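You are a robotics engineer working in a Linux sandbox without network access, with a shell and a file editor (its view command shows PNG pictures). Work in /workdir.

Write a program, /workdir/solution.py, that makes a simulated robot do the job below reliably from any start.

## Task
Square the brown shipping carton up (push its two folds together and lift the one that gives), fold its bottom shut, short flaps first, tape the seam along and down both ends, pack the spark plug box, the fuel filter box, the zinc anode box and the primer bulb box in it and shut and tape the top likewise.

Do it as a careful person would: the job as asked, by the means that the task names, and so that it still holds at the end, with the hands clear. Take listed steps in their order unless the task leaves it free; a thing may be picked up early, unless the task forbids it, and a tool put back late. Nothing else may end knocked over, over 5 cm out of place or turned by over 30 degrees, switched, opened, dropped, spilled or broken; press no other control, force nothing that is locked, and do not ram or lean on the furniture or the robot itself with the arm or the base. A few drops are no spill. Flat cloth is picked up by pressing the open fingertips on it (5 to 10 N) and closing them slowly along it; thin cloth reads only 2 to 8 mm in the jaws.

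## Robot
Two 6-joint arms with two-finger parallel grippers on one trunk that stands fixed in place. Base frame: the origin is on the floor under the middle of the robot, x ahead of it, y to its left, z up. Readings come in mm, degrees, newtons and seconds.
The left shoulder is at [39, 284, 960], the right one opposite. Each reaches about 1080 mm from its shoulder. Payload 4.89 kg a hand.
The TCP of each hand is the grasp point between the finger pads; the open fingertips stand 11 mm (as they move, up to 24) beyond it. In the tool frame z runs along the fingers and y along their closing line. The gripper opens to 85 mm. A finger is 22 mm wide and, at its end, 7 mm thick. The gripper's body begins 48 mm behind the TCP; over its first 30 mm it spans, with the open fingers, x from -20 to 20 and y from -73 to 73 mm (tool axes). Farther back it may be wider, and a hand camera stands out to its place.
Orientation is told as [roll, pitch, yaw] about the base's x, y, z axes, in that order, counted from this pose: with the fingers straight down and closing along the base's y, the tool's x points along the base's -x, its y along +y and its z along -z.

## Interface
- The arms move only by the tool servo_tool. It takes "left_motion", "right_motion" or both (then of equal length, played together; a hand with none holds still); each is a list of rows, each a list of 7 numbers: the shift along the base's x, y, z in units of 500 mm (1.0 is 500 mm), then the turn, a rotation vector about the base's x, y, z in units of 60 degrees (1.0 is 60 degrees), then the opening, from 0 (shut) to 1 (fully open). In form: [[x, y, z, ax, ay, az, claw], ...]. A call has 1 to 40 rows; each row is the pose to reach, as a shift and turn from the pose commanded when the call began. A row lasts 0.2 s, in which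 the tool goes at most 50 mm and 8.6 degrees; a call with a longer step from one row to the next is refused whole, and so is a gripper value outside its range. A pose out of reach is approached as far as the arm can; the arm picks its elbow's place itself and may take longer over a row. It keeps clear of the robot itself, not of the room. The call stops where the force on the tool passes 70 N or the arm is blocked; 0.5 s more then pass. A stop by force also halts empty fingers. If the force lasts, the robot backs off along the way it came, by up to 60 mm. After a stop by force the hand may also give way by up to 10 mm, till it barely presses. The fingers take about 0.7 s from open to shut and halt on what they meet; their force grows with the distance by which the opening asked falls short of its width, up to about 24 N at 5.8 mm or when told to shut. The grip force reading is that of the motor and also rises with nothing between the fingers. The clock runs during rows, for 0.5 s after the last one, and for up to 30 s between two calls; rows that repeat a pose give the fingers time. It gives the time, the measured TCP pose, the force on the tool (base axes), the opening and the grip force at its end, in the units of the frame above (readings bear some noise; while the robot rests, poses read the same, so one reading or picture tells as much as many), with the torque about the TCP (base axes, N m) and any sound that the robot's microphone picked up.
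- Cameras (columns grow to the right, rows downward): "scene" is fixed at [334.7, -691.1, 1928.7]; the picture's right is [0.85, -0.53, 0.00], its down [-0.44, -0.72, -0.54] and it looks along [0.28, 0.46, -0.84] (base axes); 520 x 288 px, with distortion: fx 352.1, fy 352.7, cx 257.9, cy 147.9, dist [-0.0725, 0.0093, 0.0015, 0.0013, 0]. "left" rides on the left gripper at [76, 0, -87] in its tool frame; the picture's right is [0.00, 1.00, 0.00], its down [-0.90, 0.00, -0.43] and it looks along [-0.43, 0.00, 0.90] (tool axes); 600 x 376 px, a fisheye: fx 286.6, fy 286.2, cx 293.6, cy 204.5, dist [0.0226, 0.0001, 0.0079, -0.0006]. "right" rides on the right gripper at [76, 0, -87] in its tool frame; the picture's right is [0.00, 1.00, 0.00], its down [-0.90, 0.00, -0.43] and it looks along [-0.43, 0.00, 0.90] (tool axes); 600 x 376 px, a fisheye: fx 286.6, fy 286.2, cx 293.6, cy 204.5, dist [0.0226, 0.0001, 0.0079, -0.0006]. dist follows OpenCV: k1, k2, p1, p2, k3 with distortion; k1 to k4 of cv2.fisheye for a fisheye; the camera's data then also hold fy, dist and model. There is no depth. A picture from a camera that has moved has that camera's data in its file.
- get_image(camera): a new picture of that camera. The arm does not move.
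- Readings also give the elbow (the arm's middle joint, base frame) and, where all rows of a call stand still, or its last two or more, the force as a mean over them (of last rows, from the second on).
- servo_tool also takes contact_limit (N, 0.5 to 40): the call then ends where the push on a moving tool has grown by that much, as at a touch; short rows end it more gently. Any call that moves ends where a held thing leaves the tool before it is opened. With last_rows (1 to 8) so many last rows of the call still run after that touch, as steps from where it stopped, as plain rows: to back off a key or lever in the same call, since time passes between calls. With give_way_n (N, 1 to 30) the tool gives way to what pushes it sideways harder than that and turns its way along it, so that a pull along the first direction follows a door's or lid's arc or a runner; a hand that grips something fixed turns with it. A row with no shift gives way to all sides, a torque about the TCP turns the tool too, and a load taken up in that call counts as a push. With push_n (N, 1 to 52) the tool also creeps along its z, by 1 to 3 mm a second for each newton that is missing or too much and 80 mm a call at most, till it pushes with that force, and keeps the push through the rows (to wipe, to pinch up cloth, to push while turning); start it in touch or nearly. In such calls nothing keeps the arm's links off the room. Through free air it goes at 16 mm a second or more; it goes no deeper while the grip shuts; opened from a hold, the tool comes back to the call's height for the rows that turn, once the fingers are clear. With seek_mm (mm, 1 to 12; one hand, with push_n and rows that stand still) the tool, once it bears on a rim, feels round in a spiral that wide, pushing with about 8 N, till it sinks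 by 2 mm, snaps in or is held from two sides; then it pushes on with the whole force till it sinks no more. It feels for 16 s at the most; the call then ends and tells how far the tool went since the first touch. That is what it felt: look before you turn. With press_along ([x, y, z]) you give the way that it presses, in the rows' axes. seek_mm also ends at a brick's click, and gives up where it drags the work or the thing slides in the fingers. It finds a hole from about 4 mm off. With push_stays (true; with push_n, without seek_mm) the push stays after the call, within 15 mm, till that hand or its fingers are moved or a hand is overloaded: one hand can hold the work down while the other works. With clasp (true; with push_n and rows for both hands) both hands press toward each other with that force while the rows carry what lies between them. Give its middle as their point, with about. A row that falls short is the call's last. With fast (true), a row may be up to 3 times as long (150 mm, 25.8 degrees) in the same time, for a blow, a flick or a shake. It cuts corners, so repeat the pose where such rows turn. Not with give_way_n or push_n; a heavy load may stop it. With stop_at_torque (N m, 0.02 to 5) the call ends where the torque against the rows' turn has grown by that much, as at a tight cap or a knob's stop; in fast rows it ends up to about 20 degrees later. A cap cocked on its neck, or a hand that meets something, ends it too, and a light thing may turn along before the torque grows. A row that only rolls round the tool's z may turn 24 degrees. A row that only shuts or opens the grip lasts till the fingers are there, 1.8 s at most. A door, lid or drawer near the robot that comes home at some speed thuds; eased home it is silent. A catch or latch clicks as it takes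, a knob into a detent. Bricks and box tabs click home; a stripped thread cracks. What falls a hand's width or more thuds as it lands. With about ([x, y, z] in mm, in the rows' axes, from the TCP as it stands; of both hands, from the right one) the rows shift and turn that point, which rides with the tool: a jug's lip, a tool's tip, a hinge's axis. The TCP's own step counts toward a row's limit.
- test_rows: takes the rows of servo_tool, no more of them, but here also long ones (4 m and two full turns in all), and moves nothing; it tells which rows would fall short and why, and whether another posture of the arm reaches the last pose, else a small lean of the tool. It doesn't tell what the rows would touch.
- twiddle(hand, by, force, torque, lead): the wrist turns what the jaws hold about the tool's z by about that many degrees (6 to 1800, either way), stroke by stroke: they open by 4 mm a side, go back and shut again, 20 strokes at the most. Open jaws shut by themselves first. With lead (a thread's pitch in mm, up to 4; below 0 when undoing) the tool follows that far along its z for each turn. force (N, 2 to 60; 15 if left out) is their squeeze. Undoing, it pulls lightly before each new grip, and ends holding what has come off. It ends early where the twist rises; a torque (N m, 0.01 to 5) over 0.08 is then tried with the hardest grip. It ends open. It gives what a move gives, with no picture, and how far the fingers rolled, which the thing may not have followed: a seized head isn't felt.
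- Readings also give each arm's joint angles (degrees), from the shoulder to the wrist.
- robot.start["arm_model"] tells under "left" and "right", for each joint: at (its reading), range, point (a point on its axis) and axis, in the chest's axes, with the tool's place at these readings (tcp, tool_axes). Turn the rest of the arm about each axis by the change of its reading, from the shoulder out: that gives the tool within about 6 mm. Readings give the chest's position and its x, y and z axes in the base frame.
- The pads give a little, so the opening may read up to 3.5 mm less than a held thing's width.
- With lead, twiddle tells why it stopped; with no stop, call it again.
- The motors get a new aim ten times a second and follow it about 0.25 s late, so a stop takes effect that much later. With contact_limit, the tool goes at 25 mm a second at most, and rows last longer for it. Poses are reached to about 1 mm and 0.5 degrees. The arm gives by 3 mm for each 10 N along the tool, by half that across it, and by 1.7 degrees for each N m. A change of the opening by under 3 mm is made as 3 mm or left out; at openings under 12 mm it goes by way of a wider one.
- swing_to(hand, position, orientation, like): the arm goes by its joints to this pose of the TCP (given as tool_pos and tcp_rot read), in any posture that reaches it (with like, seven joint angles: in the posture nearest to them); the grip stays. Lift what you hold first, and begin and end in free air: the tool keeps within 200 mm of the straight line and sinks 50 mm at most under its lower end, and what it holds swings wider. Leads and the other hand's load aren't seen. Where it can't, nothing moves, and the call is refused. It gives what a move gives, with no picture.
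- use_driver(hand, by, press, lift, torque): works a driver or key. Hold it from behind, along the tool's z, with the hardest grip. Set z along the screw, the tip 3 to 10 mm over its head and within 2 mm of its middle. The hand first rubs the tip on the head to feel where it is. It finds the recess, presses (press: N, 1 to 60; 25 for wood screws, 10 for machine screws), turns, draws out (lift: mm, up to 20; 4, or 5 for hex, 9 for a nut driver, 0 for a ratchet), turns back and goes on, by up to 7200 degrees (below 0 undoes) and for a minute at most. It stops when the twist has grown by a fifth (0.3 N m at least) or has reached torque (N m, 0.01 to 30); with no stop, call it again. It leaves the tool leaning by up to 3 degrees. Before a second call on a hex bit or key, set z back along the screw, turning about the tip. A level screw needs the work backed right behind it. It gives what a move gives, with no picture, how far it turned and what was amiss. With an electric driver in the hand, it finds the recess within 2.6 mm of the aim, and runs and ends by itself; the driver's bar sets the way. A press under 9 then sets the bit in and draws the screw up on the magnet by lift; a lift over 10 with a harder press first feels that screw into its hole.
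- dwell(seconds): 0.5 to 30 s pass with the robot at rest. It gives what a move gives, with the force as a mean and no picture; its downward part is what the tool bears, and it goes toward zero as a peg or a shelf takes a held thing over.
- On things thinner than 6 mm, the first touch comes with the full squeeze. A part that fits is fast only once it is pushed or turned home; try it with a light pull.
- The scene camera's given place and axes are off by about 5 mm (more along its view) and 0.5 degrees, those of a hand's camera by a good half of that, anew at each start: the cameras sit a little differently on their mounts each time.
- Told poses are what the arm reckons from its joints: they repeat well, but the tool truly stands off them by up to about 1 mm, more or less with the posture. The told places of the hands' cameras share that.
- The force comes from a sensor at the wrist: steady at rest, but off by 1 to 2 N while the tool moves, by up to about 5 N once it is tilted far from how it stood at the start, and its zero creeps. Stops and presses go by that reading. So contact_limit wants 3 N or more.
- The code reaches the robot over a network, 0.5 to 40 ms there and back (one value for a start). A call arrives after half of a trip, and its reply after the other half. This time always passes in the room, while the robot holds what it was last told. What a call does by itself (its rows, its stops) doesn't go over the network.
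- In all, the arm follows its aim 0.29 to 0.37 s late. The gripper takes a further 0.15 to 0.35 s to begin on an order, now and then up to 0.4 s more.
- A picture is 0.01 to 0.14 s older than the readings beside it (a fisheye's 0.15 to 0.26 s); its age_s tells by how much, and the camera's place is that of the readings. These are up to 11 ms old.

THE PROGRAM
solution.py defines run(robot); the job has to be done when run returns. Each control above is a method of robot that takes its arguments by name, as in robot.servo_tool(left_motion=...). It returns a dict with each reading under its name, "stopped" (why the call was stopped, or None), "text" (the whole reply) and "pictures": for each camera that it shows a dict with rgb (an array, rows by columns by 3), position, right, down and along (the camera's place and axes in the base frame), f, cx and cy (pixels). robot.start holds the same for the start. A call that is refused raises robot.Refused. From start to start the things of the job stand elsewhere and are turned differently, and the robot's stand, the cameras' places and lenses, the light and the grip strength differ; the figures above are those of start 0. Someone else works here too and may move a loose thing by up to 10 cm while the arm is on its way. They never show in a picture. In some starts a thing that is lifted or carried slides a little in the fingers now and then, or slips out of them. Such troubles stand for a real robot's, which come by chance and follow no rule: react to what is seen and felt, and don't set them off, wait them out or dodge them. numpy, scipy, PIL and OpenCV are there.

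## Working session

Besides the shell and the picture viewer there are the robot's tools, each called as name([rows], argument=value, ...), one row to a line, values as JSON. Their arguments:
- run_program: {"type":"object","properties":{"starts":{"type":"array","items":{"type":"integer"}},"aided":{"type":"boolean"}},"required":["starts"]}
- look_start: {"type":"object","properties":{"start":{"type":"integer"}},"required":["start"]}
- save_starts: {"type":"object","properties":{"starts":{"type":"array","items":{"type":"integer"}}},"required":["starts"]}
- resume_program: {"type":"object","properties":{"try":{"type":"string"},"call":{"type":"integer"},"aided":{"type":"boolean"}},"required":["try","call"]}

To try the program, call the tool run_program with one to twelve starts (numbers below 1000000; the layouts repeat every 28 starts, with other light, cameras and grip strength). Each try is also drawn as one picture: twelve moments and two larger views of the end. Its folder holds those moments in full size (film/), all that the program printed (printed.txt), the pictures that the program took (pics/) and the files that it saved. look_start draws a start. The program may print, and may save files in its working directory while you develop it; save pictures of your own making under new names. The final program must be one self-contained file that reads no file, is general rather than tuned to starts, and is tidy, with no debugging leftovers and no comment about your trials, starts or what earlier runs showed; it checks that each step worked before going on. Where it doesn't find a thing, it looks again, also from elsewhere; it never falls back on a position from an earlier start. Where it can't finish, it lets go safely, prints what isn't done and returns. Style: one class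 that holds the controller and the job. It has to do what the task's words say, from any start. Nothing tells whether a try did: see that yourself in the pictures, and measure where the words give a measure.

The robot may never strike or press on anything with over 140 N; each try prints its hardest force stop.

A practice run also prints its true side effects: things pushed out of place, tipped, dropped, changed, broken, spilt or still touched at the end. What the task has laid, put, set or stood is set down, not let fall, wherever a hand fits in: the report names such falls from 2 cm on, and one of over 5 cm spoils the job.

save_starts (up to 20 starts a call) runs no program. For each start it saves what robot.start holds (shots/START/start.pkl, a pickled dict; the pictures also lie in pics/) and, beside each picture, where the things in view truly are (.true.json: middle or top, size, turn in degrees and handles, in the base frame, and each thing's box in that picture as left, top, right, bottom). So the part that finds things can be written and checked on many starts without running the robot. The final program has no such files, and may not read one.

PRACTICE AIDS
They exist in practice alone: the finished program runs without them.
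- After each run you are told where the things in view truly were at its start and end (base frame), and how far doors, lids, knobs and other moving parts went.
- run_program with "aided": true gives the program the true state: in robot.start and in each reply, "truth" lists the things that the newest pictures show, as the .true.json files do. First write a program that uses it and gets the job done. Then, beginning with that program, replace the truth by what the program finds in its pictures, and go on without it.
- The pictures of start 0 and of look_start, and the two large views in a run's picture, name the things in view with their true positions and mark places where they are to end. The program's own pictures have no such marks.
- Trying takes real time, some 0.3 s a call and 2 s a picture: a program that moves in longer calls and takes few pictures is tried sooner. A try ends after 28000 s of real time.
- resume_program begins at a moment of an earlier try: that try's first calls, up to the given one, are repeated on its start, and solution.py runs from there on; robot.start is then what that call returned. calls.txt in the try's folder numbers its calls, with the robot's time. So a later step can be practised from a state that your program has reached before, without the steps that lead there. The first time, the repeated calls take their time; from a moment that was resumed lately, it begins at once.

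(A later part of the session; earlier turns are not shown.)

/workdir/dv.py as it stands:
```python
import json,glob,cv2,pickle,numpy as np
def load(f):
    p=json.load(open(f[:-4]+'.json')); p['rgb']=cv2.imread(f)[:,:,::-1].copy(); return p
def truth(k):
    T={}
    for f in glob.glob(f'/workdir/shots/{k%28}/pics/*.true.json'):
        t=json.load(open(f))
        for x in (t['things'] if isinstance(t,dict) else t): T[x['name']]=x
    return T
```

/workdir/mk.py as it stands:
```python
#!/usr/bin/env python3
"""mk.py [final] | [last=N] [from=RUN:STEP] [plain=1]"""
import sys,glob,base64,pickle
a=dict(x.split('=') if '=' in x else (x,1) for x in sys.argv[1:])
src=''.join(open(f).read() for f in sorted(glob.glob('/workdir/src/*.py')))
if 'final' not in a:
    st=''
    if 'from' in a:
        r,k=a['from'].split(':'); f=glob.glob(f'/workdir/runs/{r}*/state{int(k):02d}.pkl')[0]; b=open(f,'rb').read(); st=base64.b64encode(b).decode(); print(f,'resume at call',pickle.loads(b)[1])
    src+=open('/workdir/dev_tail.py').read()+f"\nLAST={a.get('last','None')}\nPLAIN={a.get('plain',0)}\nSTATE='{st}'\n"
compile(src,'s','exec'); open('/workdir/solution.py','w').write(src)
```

View /workdir/o.png

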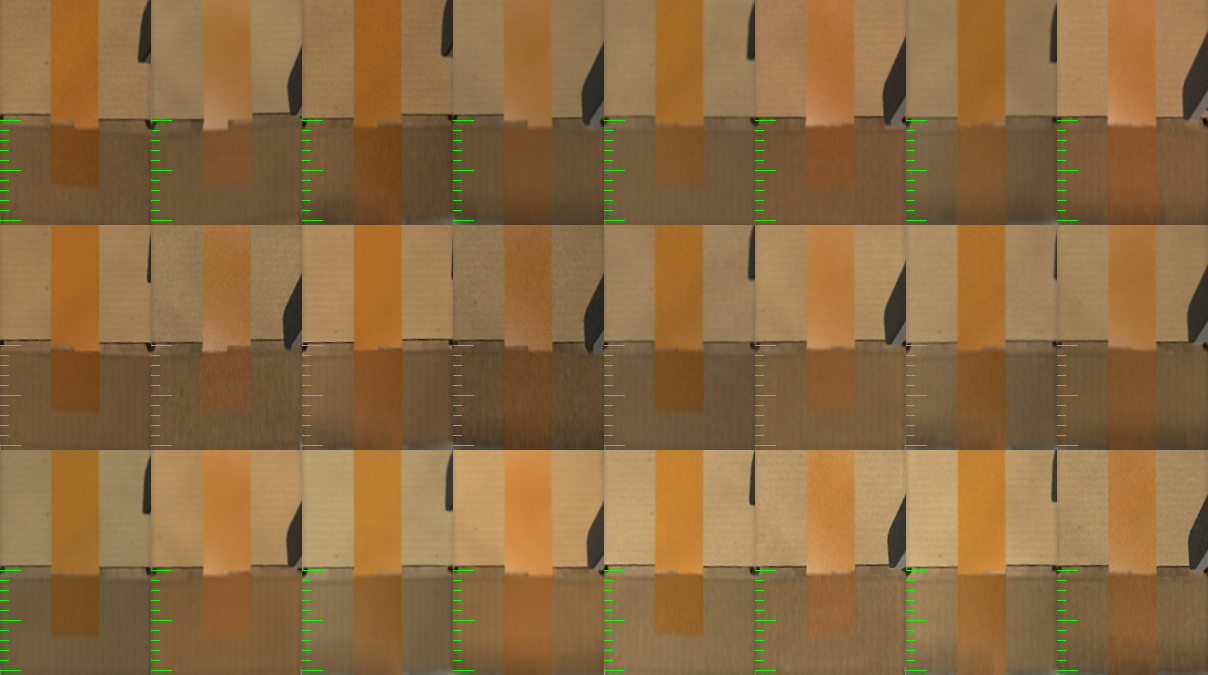

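```bash
cd /workdir && for d in runs/058*/; do echo $d; grep -n 'fold_far_flap' $d/log.txt | awk -F: '{print $0}' | cut -c1-200 | awk '{a[NR]=$0} END{for(i=1;i<=NR;i++) if (i%10>=8 || i%10==0) print a[i]}' | sed 's/^[0-9]*://' | awk '{print $1,$3,$7,$12,$14,$15,$17,$18,$19,$20}' ; done 2>&1 | head -60
```

```text
runs/058_start22/
86 fold_shut:1032>fold_far_flap:1014 -1.7,-7.5,2.1 3.0,3.2,8.9 | 664,-165,866 90 W88 B87,89,0,60 T0,-0,0,0
87 fold_far_flap:1015>grip:422 1.9,-5.5,10.0 0.3,0.1,6.9 | 662,-167,866 90 W88 B87,89,0,61 T0,-0,0,-2
88 fold_shut:1032>fold_far_flap:1016 -0.9,-5.4,1.5 1.2,0.7,6.9 | 663,-167,866 90 W88 B87,89,0,61 T0,-0,0,-1
273 fold_shut:1032>fold_far_flap:1014 -1.5,-6.9,1.5 4.7,4.0,7.5 | 776,-58,792 90 W88 B90,90,90,90 T88,87,60,0
274 fold_far_flap:1015>grip:422 -1.3,-5.1,1.2 3.6,2.2,5.4 | 776,-58,793 90 W88 B90,90,90,90 T89,87,62,0
275 fold_shut:1032>fold_far_flap:1016 -1.5,-5.9,1.1 3.6,1.9,5.4 | 776,-58,792 90 W88 B90,90,90,90 T89,87,62,0
runs/058_start26/
121 fold_shut:1032>fold_far_flap:1014 -3.5,-0.7,3.5 2.9,2.0,7.8 | 666,-169,866 90 W90 B88,88,0,60 T0,-0,1,-0
122 fold_far_flap:1015>grip:422 -0.5,1.6,11.0 0.0,0.4,6.9 | 664,-171,866 90 W90 B88,88,0,60 T0,-0,1,-2
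123 fold_shut:1032>fold_far_flap:1016 -2.0,1.7,1.4 1.3,0.8,6.3 | 664,-171,866 90 W90 B88,88,0,60 T0,-0,1,-2
311 fold_shut:1032>fold_far_flap:1014 -2.6,0.9,3.2 2.5,3.4,6.4 | 780,-60,793 90 W90 B90,90,90,90 T88,88,60,0
312 fold_far_flap:1015>grip:422 -2.1,2.4,0.8 2.1,3.0,6.2 | 780,-60,793 90 W90 B90,90,90,90 T88,88,60,0
313 fold_shut:1032>fold_far_flap:1016 -1.9,2.1,0.8 1.6,2.6,6.0 | 780,-60,793 90 W90 B90,90,90,90 T88,88,61,0
runs/058_start27/
109 fold_shut:1032>fold_far_flap:1014 -2.8,0.3,0.8 1.6,2.1,6.6 | 665,-168,866 90 W89 B87,88,0,60 T0,-0,0,0
110 fold_far_flap:1015>grip:422 -1.0,2.5,6.3 0.1,0.1,6.6 | 663,-170,866 90 W89 B87,88,0,59 T0,-0,0,-2
111 fold_shut:1032>fold_far_flap:1016 -2.4,2.7,-2.2 1.1,0.5,6.7 | 663,-169,866 90 W89 B87,88,0,59 T0,-0,0,-1
291 fold_shut:1032>fold_far_flap:1014 -3.3,1.9,0.6 3.3,2.6,5.9 | 777,-60,793 90 W89 B90,90,90,90 T88,87,60,1
292 fold_far_flap:1015>grip:422 -3.4,3.5,-1.1 2.6,2.2,5.5 | 777,-60,793 90 W89 B90,90,90,90 T88,87,60,1
293 fold_shut:1032>fold_far_flap:1016 -2.8,2.9,-1.9 2.5,1.4,5.4 | 777,-60,793 90 W89 B90,90,90,90 T88,87,61,1
runs/058_start297/
115 fold_shut:1032>fold_far_flap:1014 -1.7,-1.7,2.4 2.7,2.8,8.4 | 664,-167,866 90 W89 B87,88,0,60 T0,-0,2,0
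116 fold_far_flap:1015>grip:422 1.4,0.0,9.8 0.9,0.0,6.4 | 662,-168,866 90 W89 B88,88,0,61 T0,-0,2,-2
117 fold_shut:1032>fold_far_flap:1016 -1.0,-0.5,1.2 1.1,0.6,6.3 | 663,-168,866 90 W89 B88,88,0,61 T0,-0,2,-2
295 fold_shut:1032>fold_far_flap:1014 -0.7,-1.7,3.2 3.2,3.2,4.7 | 777,-59,793 90 W89 B90,90,90,90 T88,88,60,0
296 fold_far_flap:1015>grip:422 -0.8,0.1,1.0 2.4,2.5,4.9 | 777,-60,793 90 W89 B90,90,90,90 T88,88,60,0
297 fold_shut:1032>fold_far_flap:1016 -1.2,-1.0,0.3 2.8,1.7,4.8 | 777,-60,793 90 W89 B90,90,90,90 T88,88,60,0
runs/058_start302/
95 fold_shut:1032>fold_far_flap:1014 1.0,-1.7,3.7 2.8,1.4,8.6 | 666,-168,866 90 W89 B87,88,0,60 T0,-0,0,0
96 fold_far_flap:1015>grip:422 3.3,1.8,9.2 0.3,-0.7,7.3 | 664,-170,866 90 W89 B88,88,0,61 T0,-0,0,-1
97 fold_shut:1032>fold_far_flap:1016 1.5,0.2,2.2 1.2,-0.5,7.0 | 665,-170,866 90 W89 B88,88,0,61 T0,-0,0,-1
276 fold_shut:1032>fold_far_flap:1014 1.6,-0.3,3.1 0.6,1.8,7.9 | 778,-60,793 90 W89 B90,90,90,90 T88,87,60,0
277 fold_far_flap:1015>grip:422 1.5,0.1,3.0 0.1,1.1,6.7 | 778,-60,793 90 W89 B90,90,90,90 T88,88,61,0
278 fold_shut:1032>fold_far_flap:1016 1.7,-0.4,2.3 0.1,0.9,6.5 | 778,-60,793 90 W89 B90,90,90,90 T88,88,61,0
runs/058_start4/
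128 fold_shut:1032>fold_far_flap:1014 -1.6,-5.9,4.7 2.8,2.2,9.1 | 666,-166,866 90 W89 B88,88,0,60 T0,-0,1,1
129 fold_far_flap:1015>grip:422 0.8,-3.3,11.0 0.0,-0.3,7.1 | 665,-167,866 90 W89 B88,88,0,61 T0,-0,1,-1
130 fold_shut:1032>fold_far_flap:1016 -1.1,-4.6,2.2 1.3,0.1,6.7 | 665,-167,866 90 W89 B88,88,0,62 T0,-0,1,-1
311 fold_shut:1032>fold_far_flap:1014 -1.8,-4.6,3.2 3.4,2.8,7.7 | 778,-60,793 90 W89 B90,90,90,90 T88,87,60,1
312 fold_far_flap:1015>grip:422 -1.5,-3.6,2.0 3.1,2.2,6.3 | 778,-60,793 90 W89 B90,90,90,90 T88,88,61,1
313 fold_shut:1032>fold_far_flap:1016 -1.1,-4.1,2.1 2.7,1.9,5.9 | 778,-60,793 90 W89 B90,90,90,90 T88,88,61,1
```

```bash
cd /workdir && cp -r src src_058 && ./mk.py final && cp solution.py final_059.py && python3 -m pyflakes solution.py 2>&1 | head; wc -l solution.py
```

```text
python3.13: No module named pyflakes
1357 solution.py
```

run_program(starts=[420,421,422,423,424,425,426,427,428,429,430,431])

```text
start 420: the program ran to its end; ended at 903 s after 384 calls; force stops 0; side effects: none; picture: runs/059_start420/film.png
truly, at the start (base frame, mm): brown shipping carton middle [753.0, -225.0, 742.0], turned -95.0 degrees; spark plug box middle [716.0, 135.0, 754.0], turned -68.0 degrees; brown shipping carton inside top [709.0, -221.0, 818.0], turned -95.0 degrees; fuel filter box middle [819.0, 188.0, 760.0], turned -132.0 degrees; zinc anode box middle [762.0, -2.0, 755.0], turned -135.0 degrees; primer bulb box middle [901.0, 8.0, 761.0], turned -19.0 degrees; brown shipping carton back bottom flap middle [651.0, -366.0, 751.0], turned to 0.0 degrees (shut 90.0, open 0.0); brown shipping carton right bottom flap middle [652.0, -401.0, 744.0], turned to -0.0 degrees (shut 90.0, open 0.0); brown shipping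 carton back wall middle [739.0, -374.0, 751.0], turned to 178.0 degrees (shut 90.0, open 0.0); brown shipping carton right wall middle [736.0, -409.0, 744.0], turned to 2.0 degrees (shut 90.0, open 0.0); brown shipping carton front bottom flap middle [665.0, -217.0, 742.0], turned to 0.0 degrees (shut 90.0, open 0.0); brown shipping carton left bottom flap middle [672.0, -182.0, 748.0], turned to 0.0 degrees (shut 90.0, open 0.0); brown shipping carton back top flap middle [828.0, -382.0, 751.0], turned to 0.0 degrees (shut 90.0, open 0.0); brown shipping carton right top flap middle [821.0, -417.0, 744.0], turned to -0.0 degrees (shut 90.0, open 0.0); brown shipping carton left wall middle [756.0, -190.0, 748.0], turned to 2.0 degrees (shut 90.0, open 0.0); brown shipping carton front top flap middle [842.0, -233.0, 742.0], turned to 0.0 degrees (shut 90.0, open 0.0)
truly, at the end (base frame, mm): brown shipping carton middle [779.0, -61.0, 792.0], turned -46.0 degrees; brown shipping carton back top flap middle [698.0, -143.0, 843.0], turned to 89.8 degrees (shut 90.0, open 0.0); brown shipping carton right top flap middle [776.0, -169.0, 839.0], turned to 89.7 degrees (shut 90.0, open 0.0)
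truly, parts that move: brown shipping carton back bottom flap turns from 90 (shut) to 0 (open) degrees: 0 at the start, 0 to 90.3 on the way, 90 at the end; brown shipping carton right bottom flap turns from 90 (shut) to 0 (open) degrees: -0 at the start, -0 to 94.3 on the way, 89.7 at the end; brown shipping carton back wall turns from 90 (shut) to 0 (open) degrees: 178 at the start, 45 to 178 on the way, 91 at the end; brown shipping carton right wall turns from 90 (shut) to 0 (open) degrees: 2 at the start, 2 to 135 on the way, 89 at the end; brown shipping carton front bottom flap turns from 90 (shut) to 0 (open) degrees: 0 at the start, -0.1 to 90.1 on the way, 90 at the end; brown shipping carton left bottom flap turns from 90 (shut) to 0 (open) degrees: 0 at the start, 0 to 93.9 on the way, 89.7 at the end; brown shipping carton back top flap turns from 90 (shut) to 0 (open) degrees: 0 at the start, -2 to 90.1 on the way, 89.8 at the end; brown shipping carton right top flap turns from 90 (shut) to 0 (open) degrees: -0 at the start, -0.1 to 91.8 on the way, 89.7 at the end
Trouble while trying to shut and tape the bottom: stopped in row 22 (right hand): the held thing left the tool; the commanded pose is now the measured one
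The carton is packed and taped.

start 421: the program ran to its end; ended at 863 s after 367 calls; force stops 0; side effects: none; picture: runs/059_start421/film.png
truly, at the start (base frame, mm): brown shipping carton middle [784.0, -94.0, 742.0], turned -67.0 degrees; spark plug box middle [656.0, 81.0, 754.0], turned -169.0 degrees; brown shipping carton inside top [743.0, -111.0, 818.0], turned -67.0 degrees; fuel filter box middle [654.0, 192.0, 760.0], turned 12.0 degrees; zinc anode box middle [763.0, 149.0, 755.0], turned -86.0 degrees; primer bulb box middle [893.0, 122.0, 761.0], turned -168.0 degrees; brown shipping carton back bottom flap middle [760.0, -266.0, 751.0], turned to 0.0 degrees (shut 90.0, open 0.0); brown shipping carton front bottom flap middle [702.0, -128.0, 742.0], turned to 0.0 degrees (shut 90.0, open 0.0); brown shipping carton left bottom flap middle [692.0, -95.0, 748.0], turned to 0.0 degrees (shut 90.0, open 0.0); brown shipping carton back wall middle [842.0, -232.0, 751.0], turned to 178.0 degrees (shut 90.0, open 0.0); brown shipping carton left wall middle [770.0, -61.0, 748.0], turned to 2.0 degrees (shut 90.0, open 0.0)
truly, at the end (base frame, mm): brown shipping carton middle [780.0, -61.0, 792.0], turned -45.0 degrees; brown shipping carton back top flap middle [698.0, -142.0, 843.0], turned to 89.8 degrees (shut 90.0, open 0.0); brown shipping carton right top flap middle [778.0, -167.0, 839.0], turned to 89.7 degrees (shut 90.0, open 0.0)
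truly, parts that move: brown shipping carton back bottom flap turns from 90 (shut) to 0 (open) degrees: 0 at the start, 0 to 90.3 on the way, 90 at the end; brown shipping carton front bottom flap turns from 90 (shut) to 0 (open) degrees: 0 at the start, 0 to 90.3 on the way, 90 at the end; brown shipping carton left bottom flap turns from 90 (shut) to 0 (open) degrees: 0 at the start, 0 to 93.7 on the way, 89.7 at the end; brown shipping carton back wall turns from 90 (shut) to 0 (open) degrees: 178 at the start, 45 to 178 on the way, 90.2 at the end; brown shipping carton left wall turns from 90 (shut) to 0 (open) degrees: 2 at the start, 2 to 135 on the way, 89.8 at the end; brown shipping carton left top flap turns from 90 (shut) to 0 (open) degrees: 0 at the start, 0 to 92.3 on the way, 89.7 at the end; brown shipping carton front top flap turns from 90 (shut) to 0 (open) degrees: 0 at the start, -0.1 to 90.3 on the way, 90 at the end; brown shipping carton back top flap turns from 90 (shut) to 0 (open) degrees: 0 at the start, -1.6 to 90.1 on the way, 89.8 at the end
The carton is packed and taped.

start 422: the program ran to its end; ended at 897 s after 377 calls; force stops 0; side effects: none; picture: runs/059_start422/film.png
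truly, at the start (base frame, mm): brown shipping carton middle [740.0, -147.0, 742.0], turned -67.0 degrees; spark plug box middle [799.0, 163.0, 754.0], turned -113.0 degrees; brown shipping carton inside top [699.0, -165.0, 818.0], turned -67.0 degrees; fuel filter box middle [762.0, 292.0, 760.0], turned -69.0 degrees; zinc anode box middle [849.0, 45.0, 755.0], turned -157.0 degrees; primer bulb box middle [923.0, 169.0, 761.0], turned 35.0 degrees; brown shipping carton back bottom flap middle [718.0, -320.0, 751.0], turned to 0.0 degrees (shut 90.0, open 0.0); brown shipping carton back wall middle [799.0, -285.0, 751.0], turned to 178.0 degrees (shut 90.0, open 0.0); brown shipping carton front bottom flap middle [659.0, -182.0, 742.0], turned to 0.0 degrees (shut 90.0, open 0.0); brown shipping carton left bottom flap middle [648.0, -149.0, 748.0], turned to 0.0 degrees (shut 90.0, open 0.0); brown shipping carton left wall middle [726.0, -115.0, 748.0], turned to 2.0 degrees (shut 90.0, open 0.0); brown shipping carton back top flap middle [881.0, -250.0, 751.0], turned to 0.0 degrees (shut 90.0, open 0.0); brown shipping carton front top flap middle [822.0, -112.0, 742.0], turned to 0.0 degrees (shut 90.0, open 0.0); brown shipping carton left top flap middle [804.0, -81.0, 748.0], turned to 0.0 degrees (shut 90.0, open 0.0); red tape gun middle [841.0, -593.0, 769.0], turned 6.0 degrees; carton leaflet middle [1073.0, -277.0, 873.0], turned -96.0 degrees
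truly, at the end (base frame, mm): brown shipping carton middle [779.0, -60.0, 792.0], turned -46.0 degrees; brown shipping carton back top flap middle [698.0, -142.0, 843.0], turned to 89.8 degrees (shut 90.0, open 0.0); brown shipping carton right top flap middle [776.0, -167.0, 839.0], turned to 89.7 degrees (shut 90.0, open 0.0)
truly, parts that move: brown shipping carton back bottom flap turns from 90 (shut) to 0 (open) degrees: 0 at the start, -0.3 to 90.3 on the way, 90 at the end; brown shipping carton back wall turns from 90 (shut) to 0 (open) degrees: 178 at the start, 45 to 178 on the way, 90.8 at the end; brown shipping carton front bottom flap turns from 90 (shut) to 0 (open) degrees: 0 at the start, 0 to 90.3 on the way, 90 at the end; brown shipping carton left bottom flap turns from 90 (shut) to 0 (open) degrees: 0 at the start, 0 to 93 on the way, 89.7 at the end; brown shipping carton left wall turns from 90 (shut) to 0 (open) degrees: 2 at the start, 2 to 135 on the way, 89.2 at the end; brown shipping carton back top flap turns from 90 (shut) to 0 (open) degrees: 0 at the start, -1.5 to 90.1 on the way, 89.8 at the end; brown shipping carton front top flap turns from 90 (shut) to 0 (open) degrees: 0 at the start, -0.2 to 90.3 on the way, 90 at the end; brown shipping carton left top flap turns from 90 (shut) to 0 (open) degrees: 0 at the start, 0 to 91.6 on the way, 89.7 at the end
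Trouble while trying to turn the carton back: the hands don't get down beside the carton
Trouble while trying to turn the carton back: the hands don't get down beside the carton
Trouble while trying to turn the carton back: the hands don't get down beside the carton
The carton is packed and taped.

start 423: the program ran to its end; ended at 868 s after 381 calls; force stops 0; side effects: none; picture: runs/059_start423/film.png
truly, at the start (base frame, mm): spark plug box middle [802.0, 250.0, 754.0], turned 41.0 degrees; brown shipping carton inside top [808.0, -217.0, 818.0], turned -110.0 degrees; fuel filter box middle [865.0, 143.0, 760.0], turned -90.0 degrees; zinc anode box middle [754.0, 2.0, 755.0], turned -111.0 degrees; primer bulb box middle [992.0, -19.0, 761.0], turned 0.0 degrees; brown shipping carton back bottom flap middle [714.0, -342.0, 751.0], turned to 0.0 degrees (shut 90.0, open 0.0); brown shipping carton right bottom flap middle [705.0, -376.0, 744.0], turned to -0.0 degrees (shut 90.0, open 0.0); brown shipping carton front bottom flap middle [767.0, -201.0, 742.0], turned to 0.0 degrees (shut 90.0, open 0.0); brown shipping carton back wall middle [797.0, -373.0, 751.0], turned to 178.0 degrees (shut 90.0, open 0.0); brown shipping carton left bottom flap middle [783.0, -170.0, 748.0], turned to 0.0 degrees (shut 90.0, open 0.0); brown shipping carton left wall middle [862.0, -200.0, 748.0], turned to 2.0 degrees (shut 90.0, open 0.0); brown shipping carton back top flap middle [881.0, -404.0, 751.0], turned to 0.0 degrees (shut 90.0, open 0.0)
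truly, at the end (base frame, mm): brown shipping carton middle [779.0, -62.0, 792.0], turned -45.0 degrees; brown shipping carton back top flap middle [699.0, -145.0, 843.0], turned to 89.9 degrees (shut 90.0, open 0.0); brown shipping carton right top flap middle [777.0, -169.0, 839.0], turned to 89.8 degrees (shut 90.0, open 0.0)
truly, parts that move: brown shipping carton back bottom flap turns from 90 (shut) to 0 (open) degrees: 0 at the start, -0.2 to 90.3 on the way, 90 at the end; brown shipping carton right bottom flap turns from 90 (shut) to 0 (open) degrees: -0 at the start, -0 to 92.9 on the way, 89.7 at the end; brown shipping carton front bottom flap turns from 90 (shut) to 0 (open) degrees: 0 at the start, -0.1 to 90.1 on the way, 90 at the end; brown shipping carton back wall turns from 90 (shut) to 0 (open) degrees: 178 at the start, 45 to 178 on the way, 90.9 at the end; brown shipping carton left bottom flap turns from 90 (shut) to 0 (open) degrees: 0 at the start, 0 to 92.7 on the way, 89.7 at the end; brown shipping carton left wall turns from 90 (shut) to 0 (open) degrees: 2 at the start, 2 to 135 on the way, 89.1 at the end; brown shipping carton back top flap turns from 90 (shut) to 0 (open) degrees: 0 at the start, -1.3 to 90.3 on the way, 89.9 at the end; brown shipping carton left top flap turns from 90 (shut) to 0 (open) degrees: 0 at the start, 0 to 91.3 on the way, 89.7 at the end
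Trouble while trying to make room for the carton: stopped in row 4 (left hand): the held thing left the tool; the commanded pose is now the measured one
Trouble while trying to shut and tape the bottom: stopped in row 6 (right hand): the held thing left the tool; the commanded pose is now the measured one
The carton is packed and taped.

start 424: the program ran to its end; ended at 885 s after 381 calls; force stops 0; side effects: none; picture: runs/059_start424/film.png
truly, at the start (base frame, mm): spark plug box middle [681.0, 80.0, 754.0], turned -12.0 degrees; brown shipping carton inside top [856.0, -269.0, 818.0], turned -129.0 degrees; fuel filter box middle [839.0, 106.0, 760.0], turned -75.0 degrees; zinc anode box middle [753.0, -25.0, 755.0], turned 159.0 degrees; primer bulb box middle [925.0, -25.0, 761.0], turned 5.0 degrees; brown shipping carton back bottom flap middle [727.0, -358.0, 751.0], turned to 0.0 degrees (shut 90.0, open 0.0); brown shipping carton right bottom flap middle [708.0, -388.0, 744.0], turned to -0.0 degrees (shut 90.0, open 0.0); brown shipping carton back wall middle [796.0, -414.0, 751.0], turned to 178.0 degrees (shut 90.0, open 0.0); brown shipping carton right wall middle [774.0, -441.0, 744.0], turned to 2.0 degrees (shut 90.0, open 0.0); brown shipping carton front bottom flap middle [821.0, -241.0, 742.0], turned to 0.0 degrees (shut 90.0, open 0.0); brown shipping carton left bottom flap middle [846.0, -216.0, 748.0], turned to 0.0 degrees (shut 90.0, open 0.0)
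truly, at the end (base frame, mm): brown shipping carton middle [776.0, -60.0, 792.0], turned -45.0 degrees; brown shipping carton back top flap middle [696.0, -143.0, 843.0], turned to 90.0 degrees (shut 90.0, open 0.0); brown shipping carton right top flap middle [774.0, -168.0, 839.0], turned to 89.8 degrees (shut 90.0, open 0.0)
truly, parts that move: brown shipping carton back bottom flap turns from 90 (shut) to 0 (open) degrees: 0 at the start, -0.2 to 90.3 on the way, 90 at the end; brown shipping carton right bottom flap turns from 90 (shut) to 0 (open) degrees: -0 at the start, -0 to 93.6 on the way, 89.7 at the end; brown shipping carton back wall turns from 90 (shut) to 0 (open) degrees: 178 at the start, 45 to 178 on the way, 90.9 at the end; brown shipping carton right wall turns from 90 (shut) to 0 (open) degrees: 2 at the start, 2 to 135 on the way, 89.1 at the end; brown shipping carton front bottom flap turns from 90 (shut) to 0 (open) degrees: 0 at the start, -0.1 to 90.3 on the way, 90 at the end; brown shipping carton left bottom flap turns from 90 (shut) to 0 (open) degrees: 0 at the start, 0 to 93 on the way, 89.7 at the end; brown shipping carton left wall turns from 90 (shut) to 0 (open) degrees: 2 at the start, 2 to 135 on the way, 89.1 at the end; brown shipping carton left top flap turns from 90 (shut) to 0 (open) degrees: 0 at the start, 0 to 90 on the way, 89.8 at the end
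The carton is packed and taped.

start 425: the program ran to its end; ended at 843 s after 359 calls; force stops 0; side effects: none; picture: runs/059_start425/film.png
truly, at the start (base frame, mm): brown shipping carton middle [696.0, -278.0, 742.0], turned -84.0 degrees; spark plug box middle [660.0, -69.0, 754.0], turned -69.0 degrees; brown shipping carton inside top [651.0, -282.0, 818.0], turned -84.0 degrees; fuel filter box middle [757.0, 162.0, 760.0], turned 151.0 degrees; zinc anode box middle [759.0, -5.0, 755.0], turned 25.0 degrees; primer bulb box middle [887.0, 114.0, 761.0], turned 133.0 degrees; brown shipping carton back bottom flap middle [623.0, -436.0, 751.0], turned to 0.0 degrees (shut 90.0, open 0.0); brown shipping carton back wall middle [711.0, -427.0, 751.0], turned to 178.0 degrees (shut 90.0, open 0.0); brown shipping carton back top flap middle [800.0, -417.0, 751.0], turned to 0.0 degrees (shut 90.0, open 0.0); brown shipping carton front bottom flap middle [607.0, -287.0, 742.0], turned to 0.0 degrees (shut 90.0, open 0.0); brown shipping carton left bottom flap middle [607.0, -252.0, 748.0], turned to 0.0 degrees (shut 90.0, open 0.0); red tape gun middle [827.0, -670.0, 769.0], turned 20.0 degrees; brown shipping carton left wall middle [692.0, -243.0, 748.0], turned to 2.0 degrees (shut 90.0, open 0.0); brown shipping carton front top flap middle [784.0, -268.0, 742.0], turned to 0.0 degrees (shut 90.0, open 0.0); brown shipping carton left top flap middle [776.0, -234.0, 748.0], turned to 0.0 degrees (shut 90.0, open 0.0)
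truly, at the end (base frame, mm): brown shipping carton middle [778.0, -57.0, 792.0], turned -45.0 degrees; brown shipping carton back top flap middle [697.0, -139.0, 843.0], turned to 90.0 degrees (shut 90.0, open 0.0); brown shipping carton right top flap middle [776.0, -164.0, 839.0], turned to 89.8 degrees (shut 90.0, open 0.0)
truly, parts that move: brown shipping carton back bottom flap turns from 90 (shut) to 0 (open) degrees: 0 at the start, -0.3 to 90.3 on the way, 90 at the end; brown shipping carton back wall turns from 90 (shut) to 0 (open) degrees: 178 at the start, 45 to 178 on the way, 90.4 at the end; brown shipping carton back top flap turns from 90 (shut) to 0 (open) degrees: 0 at the start, -2 to 90.3 on the way, 90 at the end; brown shipping carton front bottom flap turns from 90 (shut) to 0 (open) degrees: 0 at the start, 0 to 90.3 on the way, 90 at the end; brown shipping carton left bottom flap turns from 90 (shut) to 0 (open) degrees: 0 at the start, 0 to 93.7 on the way, 89.7 at the end; brown shipping carton left wall turns from 90 (shut) to 0 (open) degrees: 2 at the start, 2 to 135 on the way, 89.6 at the end; brown shipping carton front top flap turns from 90 (shut) to 0 (open) degrees: 0 at the start, 0 to 90.3 on the way, 90.1 at the end; brown shipping carton left top flap turns from 90 (shut) to 0 (open) degrees: 0 at the start, 0 to 90 on the way, 89.8 at the end
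The carton is packed and taped.

start 426: the program ran to its end; ended at 900 s after 381 calls; force stops 0; side effects: none; picture: runs/059_start426/film.png
truly, at the start (base frame, mm): spark plug box middle [729.0, -10.0, 754.0], turned 92.0 degrees; brown shipping carton inside top [784.0, -209.0, 818.0], turned -93.0 degrees; fuel filter box middle [957.0, 154.0, 760.0], turned -145.0 degrees; zinc anode box middle [850.0, 15.0, 755.0], turned -95.0 degrees; primer bulb box middle [984.0, -2.0, 761.0], turned -79.0 degrees; brown shipping carton back bottom flap middle [733.0, -356.0, 751.0], turned to 0.0 degrees (shut 90.0, open 0.0); brown shipping carton front bottom flap middle [740.0, -207.0, 742.0], turned to 0.0 degrees (shut 90.0, open 0.0); brown shipping carton left bottom flap middle [745.0, -172.0, 748.0], turned to 0.0 degrees (shut 90.0, open 0.0); brown shipping carton back wall middle [821.0, -361.0, 751.0], turned to 178.0 degrees (shut 90.0, open 0.0); brown shipping carton left wall middle [830.0, -176.0, 748.0], turned to 2.0 degrees (shut 90.0, open 0.0); brown shipping carton back top flap middle [910.0, -365.0, 751.0], turned to 0.0 degrees (shut 90.0, open 0.0)
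truly, at the end (base frame, mm): brown shipping carton middle [808.0, -58.0, 792.0], turned -45.0 degrees; brown shipping carton back top flap middle [727.0, -141.0, 843.0], turned to 90.0 degrees (shut 90.0, open 0.0)
truly, parts that move: brown shipping carton back bottom flap turns from 90 (shut) to 0 (open) degrees: 0 at the start, 0 to 90.3 on the way, 90 at the end; brown shipping carton front bottom flap turns from 90 (shut) to 0 (open) degrees: 0 at the start, -0.1 to 90.3 on the way, 90 at the end; brown shipping carton left bottom flap turns from 90 (shut) to 0 (open) degrees: 0 at the start, 0 to 92.8 on the way, 89.7 at the end; brown shipping carton back wall turns from 90 (shut) to 0 (open) degrees: 178 at the start, 45 to 178 on the way, 90.8 at the end; brown shipping carton left wall turns from 90 (shut) to 0 (open) degrees: 2 at the start, 2 to 135 on the way, 89.2 at the end; brown shipping carton back top flap turns from 90 (shut) to 0 (open) degrees: 0 at the start, -1.1 to 90.3 on the way, 90 at the end; brown shipping carton left top flap turns from 90 (shut) to 0 (open) degrees: 0 at the start, 0 to 90 on the way, 89.8 at the end; brown shipping carton front top flap turns from 90 (shut) to 0 (open) degrees: 0 at the start, 0 to 90.3 on the way, 90.1 at the end
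The carton is packed and taped.

start 427: the program ran to its end; ended at 832 s after 364 calls; force stops 0; side effects: none; picture: runs/059_start427/film.png
truly, at the start (base frame, mm): brown shipping carton middle [775.0, -195.0, 742.0], turned -90.0 degrees; spark plug box middle [712.0, 152.0, 754.0], turned -5.0 degrees; brown shipping carton inside top [730.0, -195.0, 818.0], turned -90.0 degrees; fuel filter box middle [946.0, 28.0, 760.0], turned -82.0 degrees; zinc anode box middle [862.0, 147.0, 755.0], turned -146.0 degrees; primer bulb box middle [820.0, -14.0, 761.0], turned -118.0 degrees; brown shipping carton back bottom flap middle [686.0, -345.0, 751.0], turned to 0.0 degrees (shut 90.0, open 0.0); brown shipping carton front bottom flap middle [686.0, -195.0, 742.0], turned to 0.0 degrees (shut 90.0, open 0.0); brown shipping carton left bottom flap middle [690.0, -160.0, 748.0], turned to 0.0 degrees (shut 90.0, open 0.0); brown shipping carton back wall middle [775.0, -345.0, 751.0], turned to 178.0 degrees (shut 90.0, open 0.0); brown shipping carton left wall middle [775.0, -160.0, 748.0], turned to 2.0 degrees (shut 90.0, open 0.0)
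truly, at the end (base frame, mm): brown shipping carton middle [779.0, -61.0, 792.0], turned -45.0 degrees; brown shipping carton back top flap middle [698.0, -143.0, 843.0], turned to 89.7 degrees (shut 90.0, open 0.0); brown shipping carton right top flap middle [777.0, -168.0, 839.0], turned to 89.7 degrees (shut 90.0, open 0.0)
truly, parts that move: brown shipping carton back bottom flap turns from 90 (shut) to 0 (open) degrees: 0 at the start, -0.4 to 90.3 on the way, 90 at the end; brown shipping carton front bottom flap turns from 90 (shut) to 0 (open) degrees: 0 at the start, 0 to 90.1 on the way, 90 at the end; brown shipping carton left bottom flap turns from 90 (shut) to 0 (open) degrees: 0 at the start, 0 to 93 on the way, 89.7 at the end; brown shipping carton back wall turns from 90 (shut) to 0 (open) degrees: 178 at the start, 45 to 178 on the way, 90.6 at the end; brown shipping carton left wall turns from 90 (shut) to 0 (open) degrees: 2 at the start, 2 to 135 on the way, 89.4 at the end; brown shipping carton left top flap turns from 90 (shut) to 0 (open) degrees: 0 at the start, 0 to 91.9 on the way, 89.7 at the end; brown shipping carton front top flap turns from 90 (shut) to 0 (open) degrees: 0 at the start, 0 to 90.3 on the way, 90 at the end; brown shipping carton back top flap turns from 90 (shut) to 0 (open) degrees: 0 at the start, -0.9 to 90.1 on the way, 89.7 at the end
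The carton is packed and taped.

start 428: the program ran to its end; ended at 872 s after 377 calls; force stops 0; side effects: none; picture: runs/059_start428/film.png
truly, at the start (base frame, mm): brown shipping carton middle [771.0, -197.0, 742.0], turned -76.0 degrees; spark plug box middle [647.0, -6.0, 754.0], turned 112.0 degrees; brown shipping carton inside top [728.0, -208.0, 818.0], turned -76.0 degrees; fuel filter box middle [660.0, 210.0, 760.0], turned 116.0 degrees; zinc anode box middle [790.0, -9.0, 755.0], turned 70.0 degrees; primer bulb box middle [923.0, 48.0, 761.0], turned 93.0 degrees; brown shipping carton back bottom flap middle [721.0, -364.0, 751.0], turned to 0.0 degrees (shut 90.0, open 0.0); brown shipping carton front bottom flap middle [685.0, -219.0, 742.0], turned to 0.0 degrees (shut 90.0, open 0.0); brown shipping carton left bottom flap middle [680.0, -184.0, 748.0], turned to 0.0 degrees (shut 90.0, open 0.0); brown shipping carton back wall middle [807.0, -342.0, 751.0], turned to 178.0 degrees (shut 90.0, open 0.0); brown shipping carton left wall middle [762.0, -163.0, 748.0], turned to 2.0 degrees (shut 90.0, open 0.0); brown shipping carton back top flap middle [894.0, -321.0, 751.0], turned to 0.0 degrees (shut 90.0, open 0.0); brown shipping carton front top flap middle [857.0, -175.0, 742.0], turned to 0.0 degrees (shut 90.0, open 0.0); brown shipping carton left top flap middle [845.0, -142.0, 748.0], turned to 0.0 degrees (shut 90.0, open 0.0); red tape gun middle [810.0, -563.0, 769.0], turned 22.0 degrees
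truly, at the end (base frame, mm): brown shipping carton middle [778.0, -59.0, 792.0], turned -46.0 degrees; brown shipping carton back top flap middle [697.0, -141.0, 843.0], turned to 90.0 degrees (shut 90.0, open 0.0); brown shipping carton right top flap middle [775.0, -166.0, 839.0], turned to 89.8 degrees (shut 90.0, open 0.0)
truly, parts that move: brown shipping carton back bottom flap turns from 90 (shut) to 0 (open) degrees: 0 at the start, -0.3 to 90.3 on the way, 90 at the end; brown shipping carton front bottom flap turns from 90 (shut) to 0 (open) degrees: 0 at the start, 0 to 90.3 on the way, 90 at the end; brown shipping carton left bottom flap turns from 90 (shut) to 0 (open) degrees: 0 at the start, 0 to 93.7 on the way, 89.7 at the end; brown shipping carton back wall turns from 90 (shut) to 0 (open) degrees: 178 at the start, 45 to 178 on the way, 90.9 at the end; brown shipping carton left wall turns from 90 (shut) to 0 (open) degrees: 2 at the start, 2 to 135 on the way, 89.1 at the end; brown shipping carton back top flap turns from 90 (shut) to 0 (open) degrees: 0 at the start, -1.7 to 90.3 on the way, 90 at the end; brown shipping carton front top flap turns from 90 (shut) to 0 (open) degrees: 0 at the start, -0.2 to 90.3 on the way, 90.1 at the end; brown shipping carton left top flap turns from 90 (shut) to 0 (open) degrees: 0 at the start, 0 to 90 on the way, 89.8 at the end
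The carton is packed and taped.

start 429: the program ran to its end; ended at 923 s after 396 calls; force stops 0; side effects: none; picture: runs/059_start429/film.png
truly, at the start (base frame, mm): spark plug box middle [797.0, -5.0, 754.0], turned -101.0 degrees; brown shipping carton inside top [839.0, -229.0, 818.0], turned -79.0 degrees; fuel filter box middle [828.0, 83.0, 760.0], turned -179.0 degrees; zinc anode box middle [914.0, 2.0, 755.0], turned -65.0 degrees; primer bulb box middle [1014.0, 162.0, 761.0], turned 103.0 degrees; brown shipping carton front bottom flap middle [796.0, -237.0, 742.0], turned to 0.0 degrees (shut 90.0, open 0.0); brown shipping carton left bottom flap middle [793.0, -202.0, 748.0], turned to 0.0 degrees (shut 90.0, open 0.0); brown shipping carton back bottom flap middle [824.0, -384.0, 751.0], turned to 0.0 degrees (shut 90.0, open 0.0); brown shipping carton right bottom flap middle [834.0, -418.0, 744.0], turned to -0.0 degrees (shut 90.0, open 0.0)
truly, at the end (base frame, mm): brown shipping carton middle [859.0, -60.0, 792.0], turned -46.0 degrees
truly, parts that move: brown shipping carton front bottom flap turns from 90 (shut) to 0 (open) degrees: 0 at the start, -0.1 to 90.3 on the way, 90 at the end; brown shipping carton left bottom flap turns from 90 (shut) to 0 (open) degrees: 0 at the start, 0 to 93.3 on the way, 89.7 at the end; brown shipping carton back bottom flap turns from 90 (shut) to 0 (open) degrees: 0 at the start, -0.5 to 90.3 on the way, 90 at the end; brown shipping carton right bottom flap turns from 90 (shut) to 0 (open) degrees: -0 at the start, -0 to 93.3 on the way, 89.7 at the end; brown shipping carton left wall turns from 90 (shut) to 0 (open) degrees: 2 at the start, 2 to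 135 on the way, 89.1 at the end; brown shipping carton left top flap turns from 90 (shut) to 0 (open) degrees: 0 at the start, 0 to 93.3 on the way, 89.8 at the end; brown shipping carton front top flap turns from 90 (shut) to 0 (open) degrees: 0 at the start, 0 to 90.3 on the way, 90.1 at the end; brown shipping carton back wall turns from 90 (shut) to 0 (open) degrees: 178 at the start, 45 to 178 on the way, 90.9 at the end
The carton is packed and taped.

start 430: the program ran to its end; ended at 812 s after 348 calls; force stops 0; side effects: none; picture: runs/059_start430/film.png
truly, at the start (base frame, mm): spark plug box middle [669.0, 348.0, 754.0], turned 60.0 degrees; brown shipping carton inside top [811.0, -50.0, 818.0], turned -120.0 degrees; fuel filter box middle [749.0, 105.0, 760.0], turned -161.0 degrees; zinc anode box middle [732.0, 202.0, 755.0], turned 119.0 degrees; primer bulb box middle [904.0, 153.0, 761.0], turned -60.0 degrees; brown shipping carton right bottom flap middle [682.0, -189.0, 744.0], turned to -0.0 degrees (shut 90.0, open 0.0); brown shipping carton back bottom flap middle [697.0, -157.0, 751.0], turned to 0.0 degrees (shut 90.0, open 0.0); brown shipping carton back wall middle [773.0, -202.0, 751.0], turned to 178.0 degrees (shut 90.0, open 0.0); brown shipping carton front bottom flap middle [772.0, -28.0, 742.0], turned to 0.0 degrees (shut 90.0, open 0.0); brown shipping carton back top flap middle [850.0, -247.0, 751.0], turned to 0.0 degrees (shut 90.0, open 0.0); brown shipping carton left bottom flap middle [793.0, 1.0, 748.0], turned to 0.0 degrees (shut 90.0, open 0.0)
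truly, at the end (base frame, mm): brown shipping carton middle [771.0, -54.0, 792.0], turned -45.0 degrees; zinc anode box middle [751.0, -145.0, 802.0], turned 135.0 degrees; primer bulb box middle [681.0, -75.0, 796.0], turned 134.0 degrees; brown shipping carton back top flap middle [684.0, -143.0, 867.0], turned to 51.3 degrees (shut 90.0, open 0.0); brown shipping carton right top flap middle [768.0, -162.0, 841.0], turned to 87.6 degrees (shut 90.0, open 0.0)
truly, parts that move: brown shipping carton right bottom flap turns from 90 (shut) to 0 (open) degrees: -0 at the start, -0 to 93.1 on the way, 89.7 at the end; brown shipping carton back bottom flap turns from 90 (shut) to 0 (open) degrees: 0 at the start, -0.2 to 90.3 on the way, 90 at the end; brown shipping carton back wall turns from 90 (shut) to 0 (open) degrees: 178 at the start, 45 to 178 on the way, 90.9 at the end; brown shipping carton front bottom flap turns from 90 (shut) to 0 (open) degrees: 0 at the start, -0.1 to 90.3 on the way, 90 at the end; brown shipping carton back top flap turns from 90 (shut) to 0 (open) degrees: 0 at the start, -1.5 to 89.7 on the way, 51.3 at the end; brown shipping carton left bottom flap turns from 90 (shut) to 0 (open) degrees: 0 at the start, 0 to 93.2 on the way, 89.7 at the end; brown shipping carton left wall turns from 90 (shut) to 0 (open) degrees: 2 at the start, 2 to 135 on the way, 89.1 at the end; brown shipping carton left top flap turns from 90 (shut) to 0 (open) degrees: 0 at the start, 0 to 90 on the way, 87.7 at the end
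Trouble while trying to shut and tape the bottom: the tape doesn't run all the way
Trouble while trying to shut and tape the top: the carton hasn't stayed where it was folded
Trouble while trying to shut and tape the top: the far flap is not under the fingers
Trouble while trying to shut and tape the top: the far flap is not under the fingers
Trouble while trying to shut and tape the top: the far flap is not under the fingers
Not done: shut and tape the top, clear the hands

start 431: the program ran to its end; ended at 852 s after 367 calls; force stops 0; side effects: none; picture: runs/059_start431/film.png
truly, at the start (base frame, mm): spark plug box middle [794.0, 121.0, 754.0], turned 87.0 degrees; brown shipping carton inside top [780.0, -45.0, 818.0], turned -90.0 degrees; fuel filter box middle [978.0, 171.0, 760.0], turned -100.0 degrees; zinc anode box middle [868.0, 328.0, 755.0], turned -104.0 degrees; primer bulb box middle [730.0, 368.0, 761.0], turned -177.0 degrees; brown shipping carton back bottom flap middle [736.0, -195.0, 751.0], turned to 0.0 degrees (shut 90.0, open 0.0); brown shipping carton front bottom flap middle [736.0, -45.0, 742.0], turned to 0.0 degrees (shut 90.0, open 0.0); brown shipping carton right bottom flap middle [740.0, -230.0, 744.0], turned to -0.0 degrees (shut 90.0, open 0.0); brown shipping carton left bottom flap middle [740.0, -10.0, 748.0], turned to 0.0 degrees (shut 90.0, open 0.0); brown shipping carton back wall middle [825.0, -195.0, 751.0], turned to 178.0 degrees (shut 90.0, open 0.0); brown shipping carton left wall middle [825.0, -10.0, 748.0], turned to 2.0 degrees (shut 90.0, open 0.0)
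truly, at the end (base frame, mm): brown shipping carton middle [780.0, -60.0, 792.0], turned -45.0 degrees; brown shipping carton back top flap middle [699.0, -143.0, 843.0], turned to 89.7 degrees (shut 90.0, open 0.0); brown shipping carton right top flap middle [778.0, -167.0, 839.0], turned to 89.7 degrees (shut 90.0, open 0.0)
truly, parts that move: brown shipping carton back bottom flap turns from 90 (shut) to 0 (open) degrees: 0 at the start, -0.1 to 90.3 on the way, 90 at the end; brown shipping carton front bottom flap turns from 90 (shut) to 0 (open) degrees: 0 at the start, 0 to 90.3 on the way, 90 at the end; brown shipping carton right bottom flap turns from 90 (shut) to 0 (open) degrees: -0 at the start, -0.1 to 93.1 on the way, 89.7 at the end; brown shipping carton left bottom flap turns from 90 (shut) to 0 (open) degrees: 0 at the start, 0 to 93.1 on the way, 89.7 at the end; brown shipping carton back wall turns from 90 (shut) to 0 (open) degrees: 178 at the start, 45 to 178 on the way, 90.5 at the end; brown shipping carton left wall turns from 90 (shut) to 0 (open) degrees: 2 at the start, 2 to 135 on the way, 89.5 at the end; brown shipping carton left top flap turns from 90 (shut) to 0 (open) degrees: 0 at the start, 0 to 92.5 on the way, 89.7 at the end; brown shipping carton front top flap turns from 90 (shut) to 0 (open) degrees: 0 at the start, -0.2 to 90.3 on the way, 90 at the end
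Trouble while trying to make room for the carton: there is nothing firm under the fingers
The carton is packed and taped.
```

```bash
cd /workdir; ls runs/059_start430 runs/059_start430/pics | head -80; head -5 runs/059_start430/calls.txt | cut -c1-300; cat fin.py probe.py
```

```text
runs/059_start430:
calls.txt
film
film.png
pics
printed.txt
solution.py

runs/059_start430/pics:
000_left.json
000_left.png
000_right.json
000_right.png
000_scene.json
000_scene.png
002_left.json
002_left.png
003_right.json
003_right.png
006_right.json
006_right.png
007_left.json
007_left.png
009_left.json
009_left.png
023_left.json
023_left.png
026_left.json
026_left.png
039_left.json
039_left.png
043_right.json
043_right.png
045_right.json
045_right.png
061_right.json
061_right.png
064_right.json
064_right.png
066_right.json
066_right.png
087_right.json
087_right.png
098_right.json
098_right.png
109_right.json
109_right.png
141_right.json
141_right.png
143_right.json
143_right.png
157_left.json
157_left.png
168_left.json
168_left.png
170_left.json
170_left.png
173_left.json
173_left.png
206_left.json
206_left.png
207_right.json
207_right.png
216_left.json
216_left.png
217_right.json
217_right.png
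219_right.json
219_right.png
229_right.json
229_right.png
238_right.json
238_right.png
247_right.json
247_right.png
250_left.json
250_left.png
263_right.json
263_right.png
266_left.json
1 2.6 s servo_tool
2 2.7 s get_image
3 2.8 s get_image
4 5.2 s servo_tool
5 5.3 s get_image
"""offline views of final-build runs: F=Fin('052_start297'); v=F.view(130)"""
from off import *
from dv import load
CAMR=np.array([[0,1,0],[-.9026,0,-.4304],[-.4304,0,.9026]]).T
class Fin(Packer):
    def __init__(s,run):
        s.files={int(f.split('/')[-1][:3]):f for f in sorted(glob.glob(f'/workdir/runs/{run}/pics/*.png')) if '000_' not in f}
        s.foot={h:vec(60,420*k,960) for h,k in HANDS.items()}; s.white={}; s.camera_error={}; s.bias=np.zeros(3); s.gun=None
        for h in HANDS:
            v=s.view(min(n for n,f in s.files.items() if h in f))
            if h=='left': s.edge=s.find_table_edge(v)
        s.gun=s.find_gun(v); s.choose_spots()
    def view(s,n):
        f=s.files[n]; v=load(f); v['position']=vec(*v['position']); R=np.array([v['right'],v['down'],v['along']]).T@CAMR.T; P=(v['position']-R@CAMERA,R)
        s.pose=lambda h:P
        return s.develop('left' if 'left' in f else 'right',v)
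def run(robot):
    o = robot.start
    for h in ('left','right'): print(h, o[h+'_tool_pos'], o[h+'_tcp_rot'], o[h+'_ft_force'], o[h+'_grip_width'])
    for c in ('left','right','scene'): o = robot.get_image(camera=c)
    t = o['truth']; t = t['things'] if isinstance(t, dict) else t
    print([(x['name'][22:], x.get('centre') if len(x['name'])<22 else x.get('now'), x.get('yaw'), x.get('tilt')) for x in t if 'carton' in x['name'] and 'top' not in x['name']])
```

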